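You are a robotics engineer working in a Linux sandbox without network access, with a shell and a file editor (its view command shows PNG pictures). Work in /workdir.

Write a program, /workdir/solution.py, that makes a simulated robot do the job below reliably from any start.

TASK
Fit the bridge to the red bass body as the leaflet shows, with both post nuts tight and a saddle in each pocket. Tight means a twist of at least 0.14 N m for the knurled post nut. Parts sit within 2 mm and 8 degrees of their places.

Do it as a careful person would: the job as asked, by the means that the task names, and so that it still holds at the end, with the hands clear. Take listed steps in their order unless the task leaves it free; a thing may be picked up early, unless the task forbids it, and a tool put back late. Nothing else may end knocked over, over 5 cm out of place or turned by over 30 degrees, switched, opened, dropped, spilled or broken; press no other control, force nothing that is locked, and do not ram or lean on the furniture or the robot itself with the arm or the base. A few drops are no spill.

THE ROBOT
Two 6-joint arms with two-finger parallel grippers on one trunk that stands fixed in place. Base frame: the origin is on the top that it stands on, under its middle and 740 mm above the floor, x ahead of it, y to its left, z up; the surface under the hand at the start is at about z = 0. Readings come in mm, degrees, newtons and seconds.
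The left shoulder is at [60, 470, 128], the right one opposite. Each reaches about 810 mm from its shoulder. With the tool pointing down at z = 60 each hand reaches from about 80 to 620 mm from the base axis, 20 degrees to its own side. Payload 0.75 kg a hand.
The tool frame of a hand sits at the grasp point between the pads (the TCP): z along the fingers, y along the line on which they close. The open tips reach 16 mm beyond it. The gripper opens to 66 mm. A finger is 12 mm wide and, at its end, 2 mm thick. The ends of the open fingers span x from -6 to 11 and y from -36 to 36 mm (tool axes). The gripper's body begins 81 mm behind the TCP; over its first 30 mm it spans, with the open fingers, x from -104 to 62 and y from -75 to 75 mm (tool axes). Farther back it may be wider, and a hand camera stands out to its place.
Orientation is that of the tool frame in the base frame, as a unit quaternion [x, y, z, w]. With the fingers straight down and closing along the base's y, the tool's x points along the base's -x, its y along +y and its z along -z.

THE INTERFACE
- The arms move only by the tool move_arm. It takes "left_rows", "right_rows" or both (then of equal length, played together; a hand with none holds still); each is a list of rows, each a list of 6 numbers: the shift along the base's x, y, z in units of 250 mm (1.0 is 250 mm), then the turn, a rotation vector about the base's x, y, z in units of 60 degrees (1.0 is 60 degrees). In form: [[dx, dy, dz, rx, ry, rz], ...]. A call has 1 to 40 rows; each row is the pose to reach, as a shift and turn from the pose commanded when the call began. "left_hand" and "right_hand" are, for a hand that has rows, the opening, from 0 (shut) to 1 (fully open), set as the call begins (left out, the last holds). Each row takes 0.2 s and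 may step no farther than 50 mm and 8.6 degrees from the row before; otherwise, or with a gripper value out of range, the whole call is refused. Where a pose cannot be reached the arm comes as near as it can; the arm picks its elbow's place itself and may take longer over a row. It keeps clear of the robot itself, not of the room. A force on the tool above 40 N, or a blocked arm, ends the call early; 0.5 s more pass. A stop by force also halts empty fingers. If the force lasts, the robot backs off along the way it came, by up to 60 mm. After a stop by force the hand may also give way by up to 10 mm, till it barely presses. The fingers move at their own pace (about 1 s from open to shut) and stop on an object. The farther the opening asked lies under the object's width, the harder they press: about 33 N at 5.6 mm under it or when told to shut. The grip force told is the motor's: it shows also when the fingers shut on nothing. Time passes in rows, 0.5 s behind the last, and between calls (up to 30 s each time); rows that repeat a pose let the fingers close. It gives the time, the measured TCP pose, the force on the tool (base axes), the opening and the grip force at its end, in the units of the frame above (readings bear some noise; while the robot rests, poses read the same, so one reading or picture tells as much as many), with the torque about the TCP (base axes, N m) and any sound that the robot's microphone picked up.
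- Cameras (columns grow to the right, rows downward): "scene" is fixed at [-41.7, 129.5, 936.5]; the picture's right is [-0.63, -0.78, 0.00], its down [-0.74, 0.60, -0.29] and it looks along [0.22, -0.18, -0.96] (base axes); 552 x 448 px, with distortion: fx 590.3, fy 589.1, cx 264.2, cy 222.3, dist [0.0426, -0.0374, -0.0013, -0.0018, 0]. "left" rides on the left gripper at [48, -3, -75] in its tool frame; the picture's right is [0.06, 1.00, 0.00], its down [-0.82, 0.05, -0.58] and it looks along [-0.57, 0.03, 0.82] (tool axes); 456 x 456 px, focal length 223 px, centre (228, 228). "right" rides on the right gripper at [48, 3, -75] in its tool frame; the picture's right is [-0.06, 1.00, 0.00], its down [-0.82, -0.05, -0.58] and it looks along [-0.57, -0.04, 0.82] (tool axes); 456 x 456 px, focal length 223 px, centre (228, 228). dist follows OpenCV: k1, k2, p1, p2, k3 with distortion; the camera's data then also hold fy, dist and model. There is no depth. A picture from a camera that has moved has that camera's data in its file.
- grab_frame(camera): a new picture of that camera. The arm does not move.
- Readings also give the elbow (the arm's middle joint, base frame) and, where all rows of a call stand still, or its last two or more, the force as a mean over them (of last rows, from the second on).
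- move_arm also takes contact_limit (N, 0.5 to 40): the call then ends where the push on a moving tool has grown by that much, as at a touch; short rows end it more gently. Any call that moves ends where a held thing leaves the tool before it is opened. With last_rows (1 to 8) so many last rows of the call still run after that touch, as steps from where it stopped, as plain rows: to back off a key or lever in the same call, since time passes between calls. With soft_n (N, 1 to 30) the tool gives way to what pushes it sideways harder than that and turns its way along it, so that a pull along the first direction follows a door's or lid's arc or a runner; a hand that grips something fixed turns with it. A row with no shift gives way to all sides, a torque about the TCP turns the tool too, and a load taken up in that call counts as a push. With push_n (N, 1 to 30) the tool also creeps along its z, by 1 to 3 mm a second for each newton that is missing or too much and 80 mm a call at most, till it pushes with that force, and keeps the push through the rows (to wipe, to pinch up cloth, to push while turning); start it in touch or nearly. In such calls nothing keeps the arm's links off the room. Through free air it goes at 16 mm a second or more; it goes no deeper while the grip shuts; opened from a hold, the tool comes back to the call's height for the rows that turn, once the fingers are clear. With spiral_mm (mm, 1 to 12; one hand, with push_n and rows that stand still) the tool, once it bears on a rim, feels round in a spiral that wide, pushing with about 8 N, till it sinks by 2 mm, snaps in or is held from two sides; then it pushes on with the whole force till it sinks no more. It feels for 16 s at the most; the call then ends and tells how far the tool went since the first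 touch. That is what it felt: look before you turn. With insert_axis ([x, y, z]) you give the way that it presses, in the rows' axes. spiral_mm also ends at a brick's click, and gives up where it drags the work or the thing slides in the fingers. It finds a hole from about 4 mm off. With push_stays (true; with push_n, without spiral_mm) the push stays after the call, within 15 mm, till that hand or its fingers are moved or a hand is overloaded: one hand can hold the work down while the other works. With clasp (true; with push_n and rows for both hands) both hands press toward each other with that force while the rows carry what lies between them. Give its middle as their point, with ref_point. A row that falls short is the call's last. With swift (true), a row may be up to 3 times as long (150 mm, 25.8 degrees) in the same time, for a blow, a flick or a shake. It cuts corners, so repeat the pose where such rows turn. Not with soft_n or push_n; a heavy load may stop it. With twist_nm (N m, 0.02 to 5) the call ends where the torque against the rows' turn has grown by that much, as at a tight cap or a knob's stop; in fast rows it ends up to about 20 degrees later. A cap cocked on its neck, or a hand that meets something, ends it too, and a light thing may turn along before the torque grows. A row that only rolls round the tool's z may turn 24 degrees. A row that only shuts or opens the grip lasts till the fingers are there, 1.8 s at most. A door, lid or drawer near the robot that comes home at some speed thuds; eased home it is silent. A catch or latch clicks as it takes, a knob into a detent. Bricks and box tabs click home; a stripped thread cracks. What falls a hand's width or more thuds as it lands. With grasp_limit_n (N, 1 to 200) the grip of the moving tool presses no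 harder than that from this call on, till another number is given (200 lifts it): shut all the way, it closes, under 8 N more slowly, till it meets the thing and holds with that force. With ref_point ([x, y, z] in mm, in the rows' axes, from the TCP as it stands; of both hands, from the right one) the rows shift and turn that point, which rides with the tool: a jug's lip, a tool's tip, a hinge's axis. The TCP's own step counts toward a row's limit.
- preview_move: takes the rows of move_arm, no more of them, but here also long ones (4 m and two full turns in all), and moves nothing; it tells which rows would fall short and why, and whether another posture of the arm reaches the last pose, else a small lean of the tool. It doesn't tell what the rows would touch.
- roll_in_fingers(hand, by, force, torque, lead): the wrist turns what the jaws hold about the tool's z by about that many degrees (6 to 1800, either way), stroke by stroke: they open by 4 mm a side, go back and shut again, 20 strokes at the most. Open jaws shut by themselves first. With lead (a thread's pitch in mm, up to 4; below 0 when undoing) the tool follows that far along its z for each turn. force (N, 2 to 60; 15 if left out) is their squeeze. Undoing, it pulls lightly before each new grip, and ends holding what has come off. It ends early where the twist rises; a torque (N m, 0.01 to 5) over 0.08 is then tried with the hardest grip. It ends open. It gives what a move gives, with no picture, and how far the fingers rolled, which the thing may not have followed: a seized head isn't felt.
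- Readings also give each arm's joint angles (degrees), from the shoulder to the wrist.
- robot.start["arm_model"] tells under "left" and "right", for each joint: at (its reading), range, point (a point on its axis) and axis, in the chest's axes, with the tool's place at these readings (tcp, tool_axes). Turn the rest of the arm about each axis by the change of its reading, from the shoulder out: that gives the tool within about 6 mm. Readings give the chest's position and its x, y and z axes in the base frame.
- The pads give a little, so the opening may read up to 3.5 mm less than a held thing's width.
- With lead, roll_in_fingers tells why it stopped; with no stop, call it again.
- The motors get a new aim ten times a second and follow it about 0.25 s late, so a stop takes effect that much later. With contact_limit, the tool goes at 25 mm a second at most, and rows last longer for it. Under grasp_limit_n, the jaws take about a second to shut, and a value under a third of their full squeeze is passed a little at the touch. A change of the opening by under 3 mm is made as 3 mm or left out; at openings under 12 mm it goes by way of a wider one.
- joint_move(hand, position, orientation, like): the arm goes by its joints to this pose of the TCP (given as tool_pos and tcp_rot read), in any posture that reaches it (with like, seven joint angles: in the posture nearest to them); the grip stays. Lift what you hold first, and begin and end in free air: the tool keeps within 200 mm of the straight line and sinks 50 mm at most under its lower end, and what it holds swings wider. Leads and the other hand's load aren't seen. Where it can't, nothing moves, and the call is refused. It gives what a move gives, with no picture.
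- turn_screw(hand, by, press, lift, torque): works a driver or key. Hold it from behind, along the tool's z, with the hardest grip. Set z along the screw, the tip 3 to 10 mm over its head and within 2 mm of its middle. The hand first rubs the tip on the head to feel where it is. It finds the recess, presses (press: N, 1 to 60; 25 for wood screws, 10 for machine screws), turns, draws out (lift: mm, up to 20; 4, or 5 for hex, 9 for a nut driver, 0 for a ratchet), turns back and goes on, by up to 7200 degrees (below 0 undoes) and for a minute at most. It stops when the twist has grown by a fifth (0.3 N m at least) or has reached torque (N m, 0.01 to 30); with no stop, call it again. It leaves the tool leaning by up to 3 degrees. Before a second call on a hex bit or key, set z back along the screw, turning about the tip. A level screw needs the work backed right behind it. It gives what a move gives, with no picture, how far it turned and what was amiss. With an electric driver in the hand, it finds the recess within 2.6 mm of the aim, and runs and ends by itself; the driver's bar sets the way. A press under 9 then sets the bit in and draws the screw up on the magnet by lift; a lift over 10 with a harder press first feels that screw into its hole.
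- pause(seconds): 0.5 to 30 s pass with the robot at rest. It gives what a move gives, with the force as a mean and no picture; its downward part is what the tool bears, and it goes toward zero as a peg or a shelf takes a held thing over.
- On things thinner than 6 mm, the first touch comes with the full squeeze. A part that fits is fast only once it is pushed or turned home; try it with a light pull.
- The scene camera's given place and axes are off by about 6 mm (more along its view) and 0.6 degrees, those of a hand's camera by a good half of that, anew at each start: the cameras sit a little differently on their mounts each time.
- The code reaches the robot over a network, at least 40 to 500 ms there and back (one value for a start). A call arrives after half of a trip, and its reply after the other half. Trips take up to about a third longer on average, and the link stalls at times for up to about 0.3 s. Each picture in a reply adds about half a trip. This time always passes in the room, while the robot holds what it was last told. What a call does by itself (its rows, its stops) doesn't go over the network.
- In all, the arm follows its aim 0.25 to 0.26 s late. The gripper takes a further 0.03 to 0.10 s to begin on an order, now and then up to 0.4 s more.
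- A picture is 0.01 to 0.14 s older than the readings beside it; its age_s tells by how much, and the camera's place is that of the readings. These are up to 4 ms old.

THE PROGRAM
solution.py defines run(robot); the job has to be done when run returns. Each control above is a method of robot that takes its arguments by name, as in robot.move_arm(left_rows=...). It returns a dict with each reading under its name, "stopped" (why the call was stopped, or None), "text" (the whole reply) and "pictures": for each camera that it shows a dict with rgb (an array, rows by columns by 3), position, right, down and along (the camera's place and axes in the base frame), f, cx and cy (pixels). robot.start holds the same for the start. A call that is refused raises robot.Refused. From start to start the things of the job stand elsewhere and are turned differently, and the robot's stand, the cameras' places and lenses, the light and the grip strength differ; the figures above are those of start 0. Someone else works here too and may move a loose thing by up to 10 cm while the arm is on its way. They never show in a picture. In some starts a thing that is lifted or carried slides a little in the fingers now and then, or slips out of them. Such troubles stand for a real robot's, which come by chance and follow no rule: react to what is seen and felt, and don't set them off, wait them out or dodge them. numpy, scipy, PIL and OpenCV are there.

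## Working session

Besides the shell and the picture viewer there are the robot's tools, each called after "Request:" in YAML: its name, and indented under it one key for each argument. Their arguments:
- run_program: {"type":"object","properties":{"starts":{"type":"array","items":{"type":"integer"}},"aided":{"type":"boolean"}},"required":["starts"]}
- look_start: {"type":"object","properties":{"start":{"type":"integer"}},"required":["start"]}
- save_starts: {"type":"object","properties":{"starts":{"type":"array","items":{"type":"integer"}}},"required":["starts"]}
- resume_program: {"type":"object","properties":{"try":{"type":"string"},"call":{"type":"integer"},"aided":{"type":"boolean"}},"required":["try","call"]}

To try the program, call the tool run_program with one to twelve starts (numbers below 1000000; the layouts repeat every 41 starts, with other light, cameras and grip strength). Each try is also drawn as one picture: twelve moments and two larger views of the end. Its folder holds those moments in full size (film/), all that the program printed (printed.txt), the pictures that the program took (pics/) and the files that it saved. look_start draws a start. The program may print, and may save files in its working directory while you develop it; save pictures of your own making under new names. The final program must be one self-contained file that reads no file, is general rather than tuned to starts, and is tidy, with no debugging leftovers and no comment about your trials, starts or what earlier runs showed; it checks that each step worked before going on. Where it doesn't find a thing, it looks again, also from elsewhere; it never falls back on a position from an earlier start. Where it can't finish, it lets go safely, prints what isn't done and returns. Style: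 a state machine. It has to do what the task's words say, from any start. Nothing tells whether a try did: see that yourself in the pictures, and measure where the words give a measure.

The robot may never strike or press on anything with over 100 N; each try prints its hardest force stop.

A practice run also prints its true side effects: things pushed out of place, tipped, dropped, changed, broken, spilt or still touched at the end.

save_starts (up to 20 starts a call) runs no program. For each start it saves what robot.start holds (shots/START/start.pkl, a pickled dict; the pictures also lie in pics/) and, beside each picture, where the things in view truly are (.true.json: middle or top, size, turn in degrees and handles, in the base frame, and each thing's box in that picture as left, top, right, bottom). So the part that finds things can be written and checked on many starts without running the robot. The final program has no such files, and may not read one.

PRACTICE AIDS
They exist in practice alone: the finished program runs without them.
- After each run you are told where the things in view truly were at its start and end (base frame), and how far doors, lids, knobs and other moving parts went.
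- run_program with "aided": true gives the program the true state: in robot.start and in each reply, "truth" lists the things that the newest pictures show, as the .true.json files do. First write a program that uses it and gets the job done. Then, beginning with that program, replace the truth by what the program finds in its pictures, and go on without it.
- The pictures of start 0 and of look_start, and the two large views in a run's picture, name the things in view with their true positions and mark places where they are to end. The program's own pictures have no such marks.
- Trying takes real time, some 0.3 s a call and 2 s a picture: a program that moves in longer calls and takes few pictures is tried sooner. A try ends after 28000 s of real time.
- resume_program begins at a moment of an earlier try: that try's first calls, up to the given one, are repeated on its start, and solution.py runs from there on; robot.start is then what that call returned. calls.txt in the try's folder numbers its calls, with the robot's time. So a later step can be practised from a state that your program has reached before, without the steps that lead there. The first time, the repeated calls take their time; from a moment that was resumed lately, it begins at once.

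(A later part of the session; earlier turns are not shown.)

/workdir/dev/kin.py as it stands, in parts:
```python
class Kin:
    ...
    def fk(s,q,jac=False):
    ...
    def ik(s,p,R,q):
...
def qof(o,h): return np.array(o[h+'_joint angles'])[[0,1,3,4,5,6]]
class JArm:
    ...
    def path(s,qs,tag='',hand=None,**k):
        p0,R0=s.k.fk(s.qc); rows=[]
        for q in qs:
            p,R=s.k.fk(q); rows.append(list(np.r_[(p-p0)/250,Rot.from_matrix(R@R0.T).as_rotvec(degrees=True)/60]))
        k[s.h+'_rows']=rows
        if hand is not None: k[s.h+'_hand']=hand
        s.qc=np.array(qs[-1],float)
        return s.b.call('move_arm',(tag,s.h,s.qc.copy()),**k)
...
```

```bash
cd /workdir; python3 -c "import matplotlib" ; cat > dev/a2.py <<'E'
import sys; sys.path.insert(0,'/workdir/dev')
exec(open('/workdir/dev/base0.py').read()); exec(open('/workdir/dev/kin.py').read())
np.set_printoptions(precision=2,suppress=True,linewidth=200)
st,log=pickle.load(open(sys.argv[1]+'/log.pkl','rb'))
k=Kin(st,'right')
for name,tag,kw,o in log:
    if name!='move_arm': continue
    j,h,qc=tag
    q=qof(o,h); p=np.array(o[h+'_tool_pos']); R=Rot.from_quat(o[h+'_tcp_rot']).as_matrix()
    pf,Rf,J=k.fk(q,True)
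    qi=k.ik(p,R,q)
    tau=J[:3].T@np.array(o[h+'_wrist_force'])*180/np.pi/1000+J[3:].T@np.array(o[h+'_wrist_torque'])
    if j=='' : print(qc,q); q0=qc; continue
    print(j,'%5.2f %5.2f'%(qc[j]-q0[j],q[j]-q0[j]),'e',q-qc,'fk-p',pf-p,'tau',tau)
E
python3 dev/a2.py runs/006_start4 | awk 'NR<=74 || NR%2==0'
```

```text
[ 58.91  15.28  84.7    0.02  79.97 148.86] [ 59.4  16.7  83.2  -1.3  82.2 149.1]
0  0.33  0.69 e [ 0.36  1.42 -1.4  -1.32  2.13  0.54] fk-p [0.19 0.29 0.03] tau [ 0.04 -0.05 -2.91 -0.13 -2.   -0.02]
0  0.67  1.09 e [ 0.42  1.32 -1.3  -1.32  2.13  0.74] fk-p [-0.03 -0.48  0.18] tau [-0.02  0.13 -1.78 -0.01 -1.38  0.02]
0  1.00  1.49 e [ 0.49  1.32 -1.3  -1.32  2.13  0.84] fk-p [-0.22  0.14 -0.02] tau [-0.23  0.81 -0.99 -0.13 -1.26 -0.04]
0  1.33  1.99 e [ 0.66  1.32 -1.3  -1.32  2.13  0.84] fk-p [ 0.02  0.02 -0.22] tau [-0.03  0.17 -1.69 -0.03 -1.36  0.02]
0  1.67  2.19 e [ 0.52  1.22 -1.3  -1.32  2.13  0.94] fk-p [ 0.5  -0.07  0.53] tau [-0.01 -0.03 -2.5  -0.01 -1.87  0.02]
0  2.00  2.59 e [ 0.59  1.22 -1.2  -1.32  2.13  0.94] fk-p [-0.24 -0.48 -0.38] tau [-0.16  0.87 -0.32 -0.09 -0.74 -0.03]
0  1.67  2.39 e [ 0.72  1.22 -1.2  -1.32  2.13  0.84] fk-p [ 0.28 -0.31 -0.38] tau [-0.22  0.14 -1.41 -0.1  -1.08 -0.01]
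0  1.33  2.29 e [ 0.96  1.12 -1.2  -1.32  2.13  0.84] fk-p [-0.69 -0.01  0.18] tau [ 0.05  0.38 -1.    0.02 -0.87 -0.  ]
0  1.00  1.79 e [ 0.79  1.12 -1.3  -1.32  2.13  0.84] fk-p [ 0.39 -0.09  0.38] tau [ 0.03  0.71  0.24  0.1  -0.18  0.09]
0  0.67  1.29 e [ 0.62  1.12 -1.3  -1.32  2.03  0.84] fk-p [0.31 0.03 0.27] tau [-0.15  0.1  -1.15 -0.06 -0.75  0.03]
0  0.33  0.99 e [ 0.66  1.12 -1.3  -1.32  2.03  0.74] fk-p [ 0.36 -0.02 -0.03] tau [-0.37 -0.27 -2.67 -0.18 -1.7  -0.01]
0  0.00  0.69 e [ 0.69  1.02 -1.2  -1.32  2.03  0.74] fk-p [ 0.26 -0.29  0.31] tau [ 0.15  0.04 -2.48  0.03 -1.75 -0.  ]
0 -0.33  0.49 e [ 0.82  1.02 -1.2  -1.32  2.03  0.64] fk-p [-0.26 -0.16  0.21] tau [ 0.32  0.19 -2.02  0.15 -1.44  0.  ]
0 -0.67  0.09 e [ 0.76  1.02 -1.   -1.32  1.73  0.64] fk-p [ 0.49 -0.08 -0.03] tau [ 0.31 -0.07 -2.18  0.13 -1.48 -0.  ]
0 -1.00 -0.31 e [ 0.69  0.92 -1.   -1.32  1.73  0.64] fk-p [ 0.43 -0.2   0.52] tau [ 0.19 -0.13 -1.57  0.05 -0.97  0.01]
0 -1.33 -0.61 e [ 0.72  0.92 -0.9  -1.32  1.73  0.64] fk-p [-0.09 -0.17 -0.18] tau [ 0.21 -0.34 -2.47 -0.   -1.52 -0.03]
0 -1.67 -0.81 e [ 0.86  0.92 -0.9  -1.22  1.73  0.64] fk-p [-0.51  0.01 -0.09] tau [-0.13  0.08 -1.31 -0.14 -0.92 -0.04]
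0 -2.00 -1.21 e [ 0.79  0.92 -0.9  -1.42  1.93  0.64] fk-p [ 0.33 -0.17 -0.35] tau [-0.11  0.82  0.72  0.06 -0.    0.03]
0 -1.67 -1.21 e [ 0.46  0.82 -0.9  -1.42  1.83  0.74] fk-p [ 0.2  -0.21  0.29] tau [ 0.07  0.06 -1.89 -0.03 -1.29 -0.02]
0 -1.33 -0.81 e [ 0.52  0.82 -0.9  -1.42  1.63  0.84] fk-p [-0.06  0.11  0.27] tau [ 0.09 -0.18 -2.11 -0.01 -1.36 -0.01]
0 -1.00 -0.51 e [ 0.49  0.82 -0.9  -1.42  1.63  0.84] fk-p [-0.07  0.12  0.07] tau [ 0.15  0.52 -1.27  0.02 -1.09 -0.02]
0 -0.67 -0.01 e [ 0.66  0.82 -0.8  -1.52  1.63  0.94] fk-p [-0.39 -0.04 -0.33] tau [-0.06  0.57  0.17  0.09 -0.34  0.  ]
0 -0.33  0.09 e [ 0.42  0.72 -0.8  -1.22  1.63  0.64] fk-p [-0.33  0.05  0.1 ] tau [-0.06 -0.05 -1.27 -0.11 -0.91 -0.02]
0  0.00  0.39 e [ 0.39  0.72 -0.8  -1.22  1.63  0.64] fk-p [-0.05  0.22  0.1 ] tau [ 0.19  0.12 -1.05  0.   -0.89  0.  ]
1  0.42  0.72 e [ 0.49  0.3  -0.8  -1.22  1.63  0.84] fk-p [ 0.1  -0.29 -0.1 ] tau [-0.05  0.06  0.02 -0.11 -0.14 -0.02]
1  0.83  0.72 e [ 0.49 -0.11 -0.8  -1.22  1.63  0.84] fk-p [ 0.1  -0.19 -0.  ] tau [ 0.44 -0.16  0.65  0.27  0.53 -0.  ]
1  1.25  1.22 e [ 0.49 -0.03 -0.8  -1.22  1.83  0.84] fk-p [ 0.14 -0.15 -0.23] tau [-0.09 -0.31  1.27 -0.03  1.01  0.01]
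1  1.67  1.42 e [ 0.49 -0.25 -0.8  -1.22  1.53  0.84] fk-p [ 0.19 -0.3  -0.27] tau [-0.08 -1.19 -0.6  -0.07  0.32  0.01]
1  2.08  1.82 e [ 0.49 -0.26 -0.8  -1.22  1.63  0.84] fk-p [ 0.27 -0.11 -0.06] tau [-0.08 -0.44  0.31 -0.06  0.44  0.04]
1  2.50  2.22 e [ 0.49 -0.28 -0.8  -1.22  1.63  0.84] fk-p [-0.29  0.05  0.03] tau [-0.51 -1.46 -0.57 -0.29  0.31 -0.02]
1  2.08  2.22 e [ 0.49  0.14 -0.8  -1.22  1.83  0.84] fk-p [ 0.25 -0.05  0.27] tau [-0.11  0.27  0.52  0.02  0.1  -0.04]
1  1.67  2.22 e [ 0.59  0.55 -0.8  -1.42  1.93  0.84] fk-p [ 0.03 -0.01  0.2 ] tau [-0.36  0.21  0.05 -0.09 -0.07  0.04]
1  1.25  2.22 e [ 0.59  0.97 -0.8  -1.42  1.93  0.84] fk-p [ 0.03 -0.11  0.  ] tau [ 0.26  0.97 -0.13  0.12 -0.67  0.01]
1  0.83  2.12 e [ 0.59  1.29 -0.8  -1.22  1.93  0.84] fk-p [-0.17 -0.07  0.24] tau [-0.04  1.16 -0.76 -0.1  -1.22  0.01]
1  0.42  1.82 e [ 0.59  1.4  -0.8  -1.22  1.93  0.84] fk-p [-0.3  -0.02 -0.41] tau [ 0.41  1.21 -0.51  0.26 -1.12  0.02]
1  0.00  1.32 e [ 0.59  1.32 -0.8  -1.32  1.93  0.84] fk-p [-0.07 -0.31 -0.16] tau [-0.36  0.83 -1.45 -0.08 -1.41  0.  ]
1 -0.42  0.82 e [ 0.59  1.24 -0.8  -1.32  1.93  0.84] fk-p [-0.05 -0.24  0.19] tau [-0.24  0.92 -1.37 -0.02 -1.54  0.01]
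1 -0.83  0.62 e [ 0.59  1.45 -0.8  -1.32  2.03  0.84] fk-p [ 0.04 -0.21 -0.6 ] tau [-0.43  1.35  0.16 -0.14 -0.74  0.  ]
1 -1.25  0.02 e [ 0.59  1.27 -0.9  -1.32  1.93  0.84] fk-p [ 0.11  0.05 -0.01] tau [ 0.18  1.03 -0.86 -0.04 -1.11 -0.03]
1 -1.67 -0.38 e [ 0.59  1.29 -0.9  -1.32  1.93  0.84] fk-p [-0.09 -0.02  0.48] tau [-0.18  0.91 -1.46 -0.04 -1.45  0.01]
1 -2.08 -0.68 e [ 0.59  1.4  -0.9  -1.32  1.93  0.84] fk-p [-0.18 -0.06  0.03] tau [-0.12  1.51 -0.62  0.01 -1.3   0.02]
1 -2.50 -1.08 e [ 0.59  1.42 -0.9  -1.42  1.93  0.84] fk-p [ 0.   -0.23  0.53] tau [-0.18  1.42 -0.27 -0.04 -1.06  0.01]
1 -2.08 -1.08 e [ 0.59  1.   -0.9  -1.42  1.73  0.84] fk-p [0.16 0.07 0.23] tau [ 0.    0.94 -0.4  -0.   -0.96  0.02]
1 -1.67 -1.08 e [ 0.59  0.59 -0.9  -1.32  1.63  0.84] fk-p [ 0.23  0.14 -0.07] tau [ 0.2   0.19  0.04  0.02 -0.22 -0.02]
1 -1.25 -1.08 e [ 0.59  0.17 -0.9  -1.32  1.73  0.84] fk-p [ 0.16 -0.06 -0.08] tau [ 0.25 -0.33 -0.73  0.02 -0.23 -0.  ]
1 -0.83 -1.08 e [ 0.69 -0.25 -0.9  -1.42  1.73  0.84] fk-p [ 0.21 -0.24 -0.17] tau [-0.08 -0.18  0.03  0.05  0.19  0.01]
1 -0.42 -0.58 e [ 0.69 -0.16 -0.9  -1.32  1.73  0.94] fk-p [-0.14  0.18  0.18] tau [ 0.41 -0.43  0.6   0.17  0.62 -0.01]
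1  0.00 -0.08 e [ 0.69 -0.08 -0.9  -1.32  1.83  0.94] fk-p [-0.08  0.1   0.23] tau [-0.13 -0.51  1.05 -0.05  0.87  0.01]
2  0.42 -0.40 e [ 0.69 -0.08 -0.82 -1.32  1.63  0.94] fk-p [-0.33 -0.17  0.16] tau [ 0.04 -0.92 -1.45 -0.   -0.46  0.01]
2  0.83 -0.20 e [ 0.69 -0.08 -1.03 -1.32  2.03  0.94] fk-p [-0.37 -0.22  0.08] tau [ 0.21 -0.55  0.6   0.08  0.58 -0.  ]
2  1.25  0.50 e [ 0.69  0.02 -0.75 -1.32  1.63  0.94] fk-p [-0.41  0.16 -0.43] tau [-0.16 -0.93 -1.71 -0.1  -0.62  0.02]
2  1.67  0.50 e [ 0.69  0.02 -1.17 -1.12  1.63  0.84] fk-p [-0.41  0.3  -0.24] tau [ 0.15 -1.07 -1.19 -0.01 -0.46 -0.  ]
2  2.08  0.90 e [ 0.69  0.02 -1.18 -1.12  1.63  0.84] fk-p [-0.21  0.37  0.05] tau [-0.59 -0.59 -1.34 -0.26 -0.79  0.05]
2  2.50  1.10 e [ 0.69  0.02 -1.4  -1.12  1.83  0.84] fk-p [-0.31  0.19  0.09] tau [ 0.35 -1.11 -1.13  0.17 -0.32  0.03]
2  2.08  1.20 e [ 0.69  0.02 -0.88 -1.12  1.83  0.84] fk-p [-0.44 -0.1  -0.1 ] tau [-0.36 -0.1   0.54 -0.09  0.37 -0.  ]
2  1.67  1.20 e [ 0.69  0.02 -0.47 -1.32  1.63  0.84] fk-p [-0.29  0.06 -0.02] tau [-0.17 -0.13 -0.27  0.01  0.02  0.  ]
2  1.25  0.70 e [ 0.69  0.02 -0.55 -1.32  1.93  0.84] fk-p [-0.29 -0.21 -0.19] tau [-0.38  0.46  2.45 -0.07  1.4   0.02]
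2  0.83  0.50 e [ 0.69  0.02 -0.33 -1.32  1.73  0.84] fk-p [-0.28  0.06 -0.02] tau [-0.32  0.07  0.77 -0.13  0.69 -0.02]
2  0.42 -0.40 e [ 0.69  0.02 -0.82 -1.32  2.03  0.84] fk-p [-0.31  0.07  0.15] tau [0.28 0.32 1.72 0.1  1.11 0.01]
2  0.00 -0.70 e [ 0.69  0.12 -0.7  -1.42  2.03  0.74] fk-p [-0.23  0.35 -0.46] tau [0.08 0.75 2.62 0.15 1.49 0.03]
2 -0.42 -0.90 e [ 0.69  0.12 -0.48 -1.42  1.83  0.74] fk-p [-0.24  0.5  -0.06] tau [-0.04  0.48  1.29  0.01  0.89  0.01]
2 -0.83 -1.20 e [ 0.69  0.12 -0.37 -1.42  1.83  0.74] fk-p [-0.48  0.32 -0.33] tau [-0.21  0.83  2.19 -0.05  1.22 -0.02]
2 -1.25 -1.70 e [ 0.69  0.12 -0.45 -1.42  1.93  0.74] fk-p [-0.48  0.06 -0.15] tau [-0.2   0.92  2.28 -0.08  1.29  0.01]
2 -1.67 -2.30 e [ 0.69  0.12 -0.63 -1.42  1.93  0.74] fk-p [-0.2   0.25 -0.24] tau [-0.44  0.81  2.42 -0.14  1.39  0.04]
2 -2.08 -2.50 e [ 0.69  0.12 -0.42 -1.42  1.83  0.74] fk-p [-0.4  -0.13  0.  ] tau [0.18 0.95 2.26 0.11 1.38 0.05]
2 -2.50 -3.30 e [ 0.69  0.12 -0.8  -1.42  1.93  0.74] fk-p [-0.3   0.22  0.1 ] tau [0.1  0.45 1.9  0.09 1.3  0.01]
2 -2.08 -3.10 e [ 0.69  0.12 -1.02 -1.42  1.63  0.74] fk-p [-0.39  0.12  0.07] tau [-0.23 -0.83 -1.25 -0.19 -0.37  0.  ]
2 -1.67 -2.80 e [ 0.69  0.12 -1.13 -1.22  1.63  0.74] fk-p [-0.61 -0.    0.17] tau [-0.18 -1.23 -1.64 -0.16 -0.47  0.  ]
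2 -1.25 -2.50 e [ 0.59  0.12 -1.25 -1.22  1.63  0.74] fk-p [ 0.31 -0.17  0.5 ] tau [ 0.05 -1.31 -1.44  0.01 -0.56  0.07]
2 -0.83 -1.70 e [ 0.59  0.12 -0.87 -1.22  1.43  0.74] fk-p [ 0.05 -0.08  0.23] tau [ 0.09 -0.71 -0.52  0.07 -0.04 -0.01]
2 -0.42 -1.60 e [ 0.59  0.22 -1.18 -1.22  1.83  0.74] fk-p [ 0.16 -0.   -0.24] tau [-0.43 -0.9  -1.59 -0.17 -0.62 -0.02]
2  0.00 -1.00 e [ 0.59  0.22 -1.   -1.32  1.63  0.74] fk-p [ 0.4  -0.4  -0.42] tau [-0.18 -1.16 -1.71 -0.06 -0.65 -0.01]
3  0.67 -0.82 e [ 0.59  0.22 -1.   -1.49  1.73  0.74] fk-p [ 0.23 -0.23 -0.35] tau [-0.09 -0.94 -1.31 -0.14 -0.38 -0.02]
3  2.00  0.48 e [ 0.69  0.22 -1.   -1.52  1.73  1.04] fk-p [-0.38  0.43 -0.16] tau [-0.05 -0.3  -0.09 -0.11  0.07 -0.02]
3  3.33  1.58 e [ 0.69  0.22 -1.   -1.76  1.93  1.04] fk-p [0.1  0.16 0.02] tau [0.24 0.51 1.77 0.05 0.91 0.01]
3  3.33  2.18 e [ 0.69  0.22 -1.   -1.16  1.63  0.94] fk-p [-0.15  0.11 -0.03] tau [0.11 0.06 0.45 0.12 0.15 0.  ]
3  2.00  0.88 e [ 0.69  0.22 -1.   -1.12  1.73  0.94] fk-p [-0.07  0.33  0.36] tau [-0.15 -0.5  -1.39  0.03 -0.78  0.04]
3  0.67 -0.42 e [ 0.69  0.22 -0.9  -1.09  1.73  0.94] fk-p [-0.12 -0.02 -0.07] tau [-0.34 -0.57 -0.95 -0.06 -0.4   0.04]
3 -0.67 -1.92 e [ 0.69  0.22 -0.9  -1.26  1.73  0.94] fk-p [-0.35 -0.22 -0.37] tau [0.2  0.05 0.85 0.2  0.52 0.01]
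3 -2.00 -3.02 e [ 0.59  0.22 -0.9  -1.02  1.73  0.94] fk-p [-0.03 -0.11  0.09] tau [ 0.25 -0.61 -0.64  0.16 -0.16  0.04]
3 -3.33 -4.22 e [ 0.59  0.22 -0.9  -0.89  1.73  0.54] fk-p [0.05 0.02 0.35] tau [-0.04 -0.44 -0.91  0.03 -0.44  0.01]
3 -3.33 -4.62 e [ 0.59  0.22 -0.8  -1.29  1.73  0.54] fk-p [-0.37 -0.33 -0.26] tau [-0.31  0.17  0.76 -0.15  0.34  0.02]
3 -2.00 -3.42 e [ 0.59  0.22 -0.8  -1.42  1.73  0.74] fk-p [ 0.05 -0.18 -0.04] tau [-0.17 -0.   -0.13 -0.03 -0.04  0.02]
3 -0.67 -2.12 e [ 0.59  0.22 -0.9  -1.46  1.73  0.74] fk-p [ 0.39 -0.06  0.66] tau [-0.11  0.34 -0.55 -0.11 -0.46  0.02]
4  0.67  2.33 e [ 0.69  0.22 -0.8  -1.22  1.66  0.74] fk-p [-0.61  0.11 -0.19] tau [-0.2  -0.06 -0.47 -0.16 -0.49 -0.  ]
4  2.00  3.83 e [ 0.69  0.22 -0.8  -1.32  1.83  0.74] fk-p [-0.44 -0.18 -0.06] tau [-0.02  0.49  1.98 -0.02  1.07 -0.03]
4  3.33  4.93 e [ 0.59  0.22 -0.8  -1.22  1.6   0.74] fk-p [-0.05 -0.28  0.09] tau [-0.    0.42  0.62  0.03  0.07  0.01]
4  3.33  5.43 e [ 0.59  0.22 -0.9  -1.32  2.1   0.74] fk-p [0.29 0.12 0.42] tau [-0.22  0.77  1.43 -0.12  0.83 -0.03]
4  2.00  3.93 e [ 0.59  0.22 -0.9  -1.32  1.93  0.74] fk-p [ 0.33 -0.08  0.36] tau [ 0.16 -0.55 -0.67  0.01 -0.07 -0.02]
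4  0.67  2.73 e [ 0.59  0.22 -0.8  -1.32  2.06  0.74] fk-p [ 0.22 -0.55 -0.04] tau [-0.04 -0.44 -0.69 -0.03 -0.13 -0.02]
4 -0.67  1.53 e [ 0.69  0.22 -0.9  -1.32  2.2   0.74] fk-p [-0.09  0.22  0.46] tau [ 0.22  0.23  0.93  0.14  0.74 -0.  ]
4 -2.00  0.03 e [ 0.59  0.32 -0.9  -1.32  2.03  0.64] fk-p [ 0.31 -0.32 -0.61] tau [-0.12  0.34  1.   -0.06  0.75 -0.02]
4 -3.33 -1.17 e [ 0.59  0.32 -0.9  -1.32  2.16  0.64] fk-p [ 0.32 -0.4  -0.42] tau [ 0.45  0.04  0.94  0.18  0.84 -0.02]
4 -3.33 -1.57 e [ 0.59  0.32 -0.9  -1.32  1.76  0.64] fk-p [ 0.02 -0.5  -0.47] tau [-0.54 -0.01 -0.56 -0.18 -0.56  0.02]
4 -2.00 -0.27 e [ 0.69  0.32 -0.9  -1.22  1.73  0.64] fk-p [-0.51 -0.05 -0.2 ] tau [-0.1   0.16  0.16  0.03 -0.13 -0.  ]
4 -0.67  1.23 e [ 0.69  0.32 -0.9  -1.22  1.9   0.64] fk-p [-0.64  0.23 -0.31] tau [-0.14 -0.05  0.61 -0.07  0.3  -0.  ]
5  0.67  1.24 e [ 0.69  0.32 -0.9  -1.22  1.83  0.57] fk-p [-0.49  0.23 -0.38] tau [-0.11  0.19 -0.03 -0.12 -0.18 -0.01]
5  2.00  2.14 e [ 0.69  0.32 -0.9  -1.12  1.83  0.14] fk-p [-0.39  0.2  -0.38] tau [ 0.17  0.16  0.07  0.   -0.08 -0.05]
5  3.33  3.94 e [ 0.69  0.32 -0.9  -1.32  1.83  0.61] fk-p [-0.3   0.15 -0.37] tau [ 0.32 -0.49 -0.81  0.05 -0.27 -0.02]
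5  3.33  4.24 e [ 0.69  0.32 -0.9  -1.22  1.83  0.91] fk-p [-0.3   0.23 -0.38] tau [ 0.06 -0.22 -0.5  -0.07 -0.29 -0.04]
5  2.00  2.84 e [ 0.59  0.32 -0.9  -1.12  1.83  0.84] fk-p [-0.05  0.01 -0.38] tau [ 0.17 -0.36 -0.85  0.02 -0.31  0.03]
5  0.67  1.64 e [ 0.59  0.32 -0.9  -1.42  2.03  0.97] fk-p [-0.21 -0.01 -0.34] tau [0.16 0.01 0.03 0.15 0.18 0.03]
5 -0.67  0.44 e [ 0.59  0.32 -0.9  -1.42  2.03  1.11] fk-p [-0.2  -0.21 -0.54] tau [ 0.03  0.15  1.1  -0.04  0.61 -0.  ]
5 -2.00 -0.96 e [ 0.59  0.32 -1.   -1.32  2.03  1.04] fk-p [-0.18  0.14 -0.04] tau [ 0.13 -0.04  0.33 -0.01  0.29 -0.02]
5 -3.33 -2.16 e [ 0.59  0.32 -1.   -1.32  2.03  1.17] fk-p [-0.08  0.04 -0.04] tau [0.16 0.33 0.61 0.01 0.3  0.02]
5 -3.33 -2.66 e [ 0.59  0.32 -1.   -1.42  1.83  0.67] fk-p [ 0.17 -0.04 -0.15] tau [ 0.09 -0.85 -1.75 -0.05 -0.69 -0.03]
5 -2.00 -1.46 e [ 0.59  0.32 -0.9  -1.22  1.83  0.54] fk-p [-0.14 -0.26 -0.48] tau [ 0.02 -0.07 -0.37 -0.14 -0.19 -0.03]
5 -0.67 -0.06 e [ 0.59  0.32 -0.9  -1.12  1.83  0.61] fk-p [ 0.06 -0.19 -0.08] tau [-0.14  0.09 -0.25 -0.19 -0.28 -0.04]Traceback (most recent call last):
  File "<string>", line 1, in <module>
    import matplotlib
ModuleNotFoundError: No module named 'matplotlib'
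```

```bash
cd /workdir; python3 - <<'E'
import cv2,numpy as np
P='runs/005_start4/pics/'
a=cv2.imread(P+'032_right.png'); b=cv2.imread(P+'025_right.png'); c=cv2.imread(P+'029_right.png')
def cr(i,x,y,r=30,s=7): return cv2.resize(i[y-r:y+r,x-r:x+r],None,fx=s,fy=s,interpolation=cv2.INTER_CUBIC)
cv2.imwrite('tmp/a.png',np.vstack([np.hstack([cr(a,390,150),cr(a,222,155),cr(a,275,70),cr(b,80,60)]),np.hstack([cr(b,315,50),cr(b,237,168),cr(c,195,237),cr(b,120,140)])]))
E
```

```text
(no output)
```

View /workdir/tmp/a.png

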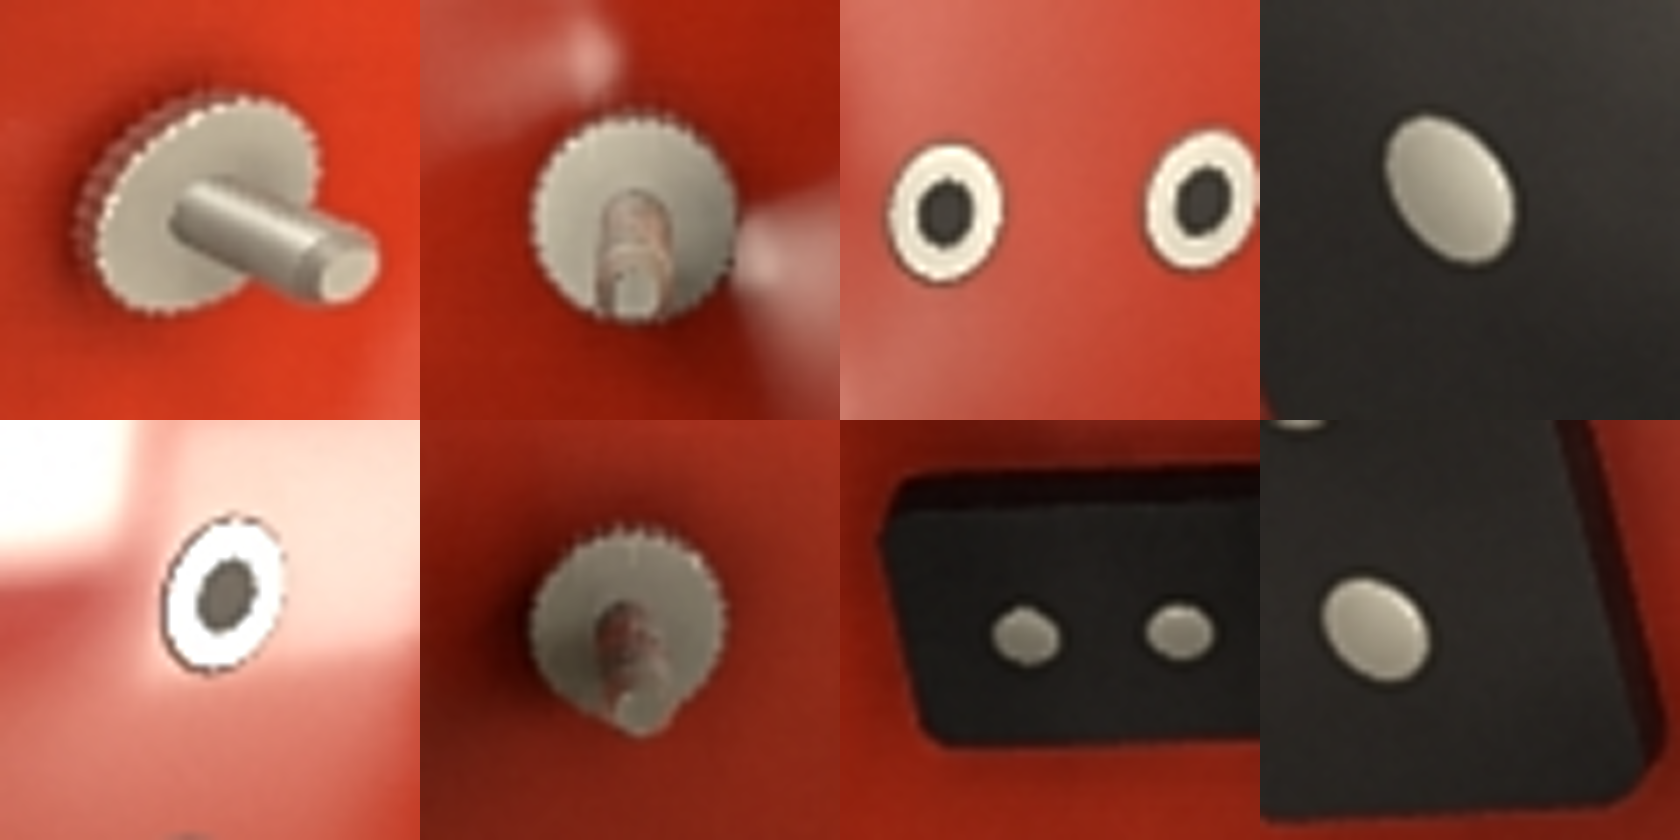

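```bash
cd /workdir; cat > dev/g1.py <<'E'
import numpy as np, json
from scipy.optimize import least_squares
from scipy.spatial.transform import Rotation as Rot
np.set_printoptions(precision=2,suppress=True,linewidth=200)
P='runs/005_start4/pics/'
obs={'022':((0,0),dict(f0=(584,188),f1=(578,246),f2=(572,297),f3=(568,342),a0=(250,208),a1=(266,266),a2=(280,316),a3=(292,361),b0=(11,220),b1=(42,277),b2=(71,326),b3=(95,370),w0=(464,118),t0=(465,117),w1=(472,397),t1=(474,417))),
'025':((912,0),dict(f1=(1546,90),f2=(1533,178),f3=(1521,252),a0=(1027,8),a1=(1066,113),a2=(1098,204),a3=(1125,279),w1=(1385,333),t1=(1388,356))),
'029':((0,600),dict(f0=(334,745),f1=(400,743),f2=(465,740),f3=(531,737),w0=(291,899),w1=(590,888),t0=(277,916),t1=(603,906),a0=(383,1075),a1=(427,1074),a2=(471,1072),a3=(515,1071),b0=(403,1196),b1=(438,1195),b2=(473,1194),b3=(508,1193))),
'032':((912,600),dict(f0=(1432,740),f1=(1505,737),f2=(1579,733),f3=(1653,730),w0=(1357,911),w1=(1688,898),t0=(1357,933),t1=(1731,915),a0=(1421,1104),a1=(1470,1102),a2=(1518,1100)))}
def model(g):
    m={}
    for i in range(4):
        m[f'f{i}']=((i-1.5)*19,g[0],g[1]); m[f'a{i}']=((i-1.5)*g[2],g[3],g[4]); m[f'b{i}']=((i-1.5)*g[2],g[5],g[4])
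    for i in range(2):
        m[f'w{i}']=((2*i-1)*g[6],0,g[7]); m[f't{i}']=((2*i-1)*g[6],0,65)
    return m
cams=[json.load(open(P+k+'_right.json')) for k in obs]
def res(x):
    m=model(x[:8]); r=[]
    for i,(k,(o,d)) in enumerate(obs.items()):
        c=cams[i]; R=np.array([c['right'],c['down'],c['along']]).T; e=x[10+6*i:16+6*i]
        R=Rot.from_rotvec(e[3:],degrees=True).as_matrix()@R; p=np.array(c['position'])+e[:3]
        for n,uv in d.items():
            q=R.T@(np.array(m[n])+[x[8],x[9],0]-p)
            r+=list((q[:2]/q[2]*222.8+228-(np.array(uv)+.5-o)/2)/0.3)
        r+=list(e[:3]/20)+list(e[3:]/10)
    return np.array(r)
s=least_squares(res,np.r_[40,40,19,-60,50,-120,50,45,283,-100,np.zeros(24)])
print(s.x[:10]); print(s.x[10:].reshape(4,6)); print(np.std(s.fun)*.3)
E
python3 dev/g1.py
```

```text
[  41.88   42.32   19.06  -76.14   48.61 -161.74   50.06   46.99  282.52  -92.73]
[[ 0.14  0.47  5.03  0.96 -0.48  1.07]
 [-1.19  2.28  4.46  0.42 -0.99  1.09]
 [ 1.19 -1.61  5.66  0.7  -0.35  1.21]
 [-0.13 -1.13  5.88  0.87 -0.61  1.17]]
0.27716588660875624
```

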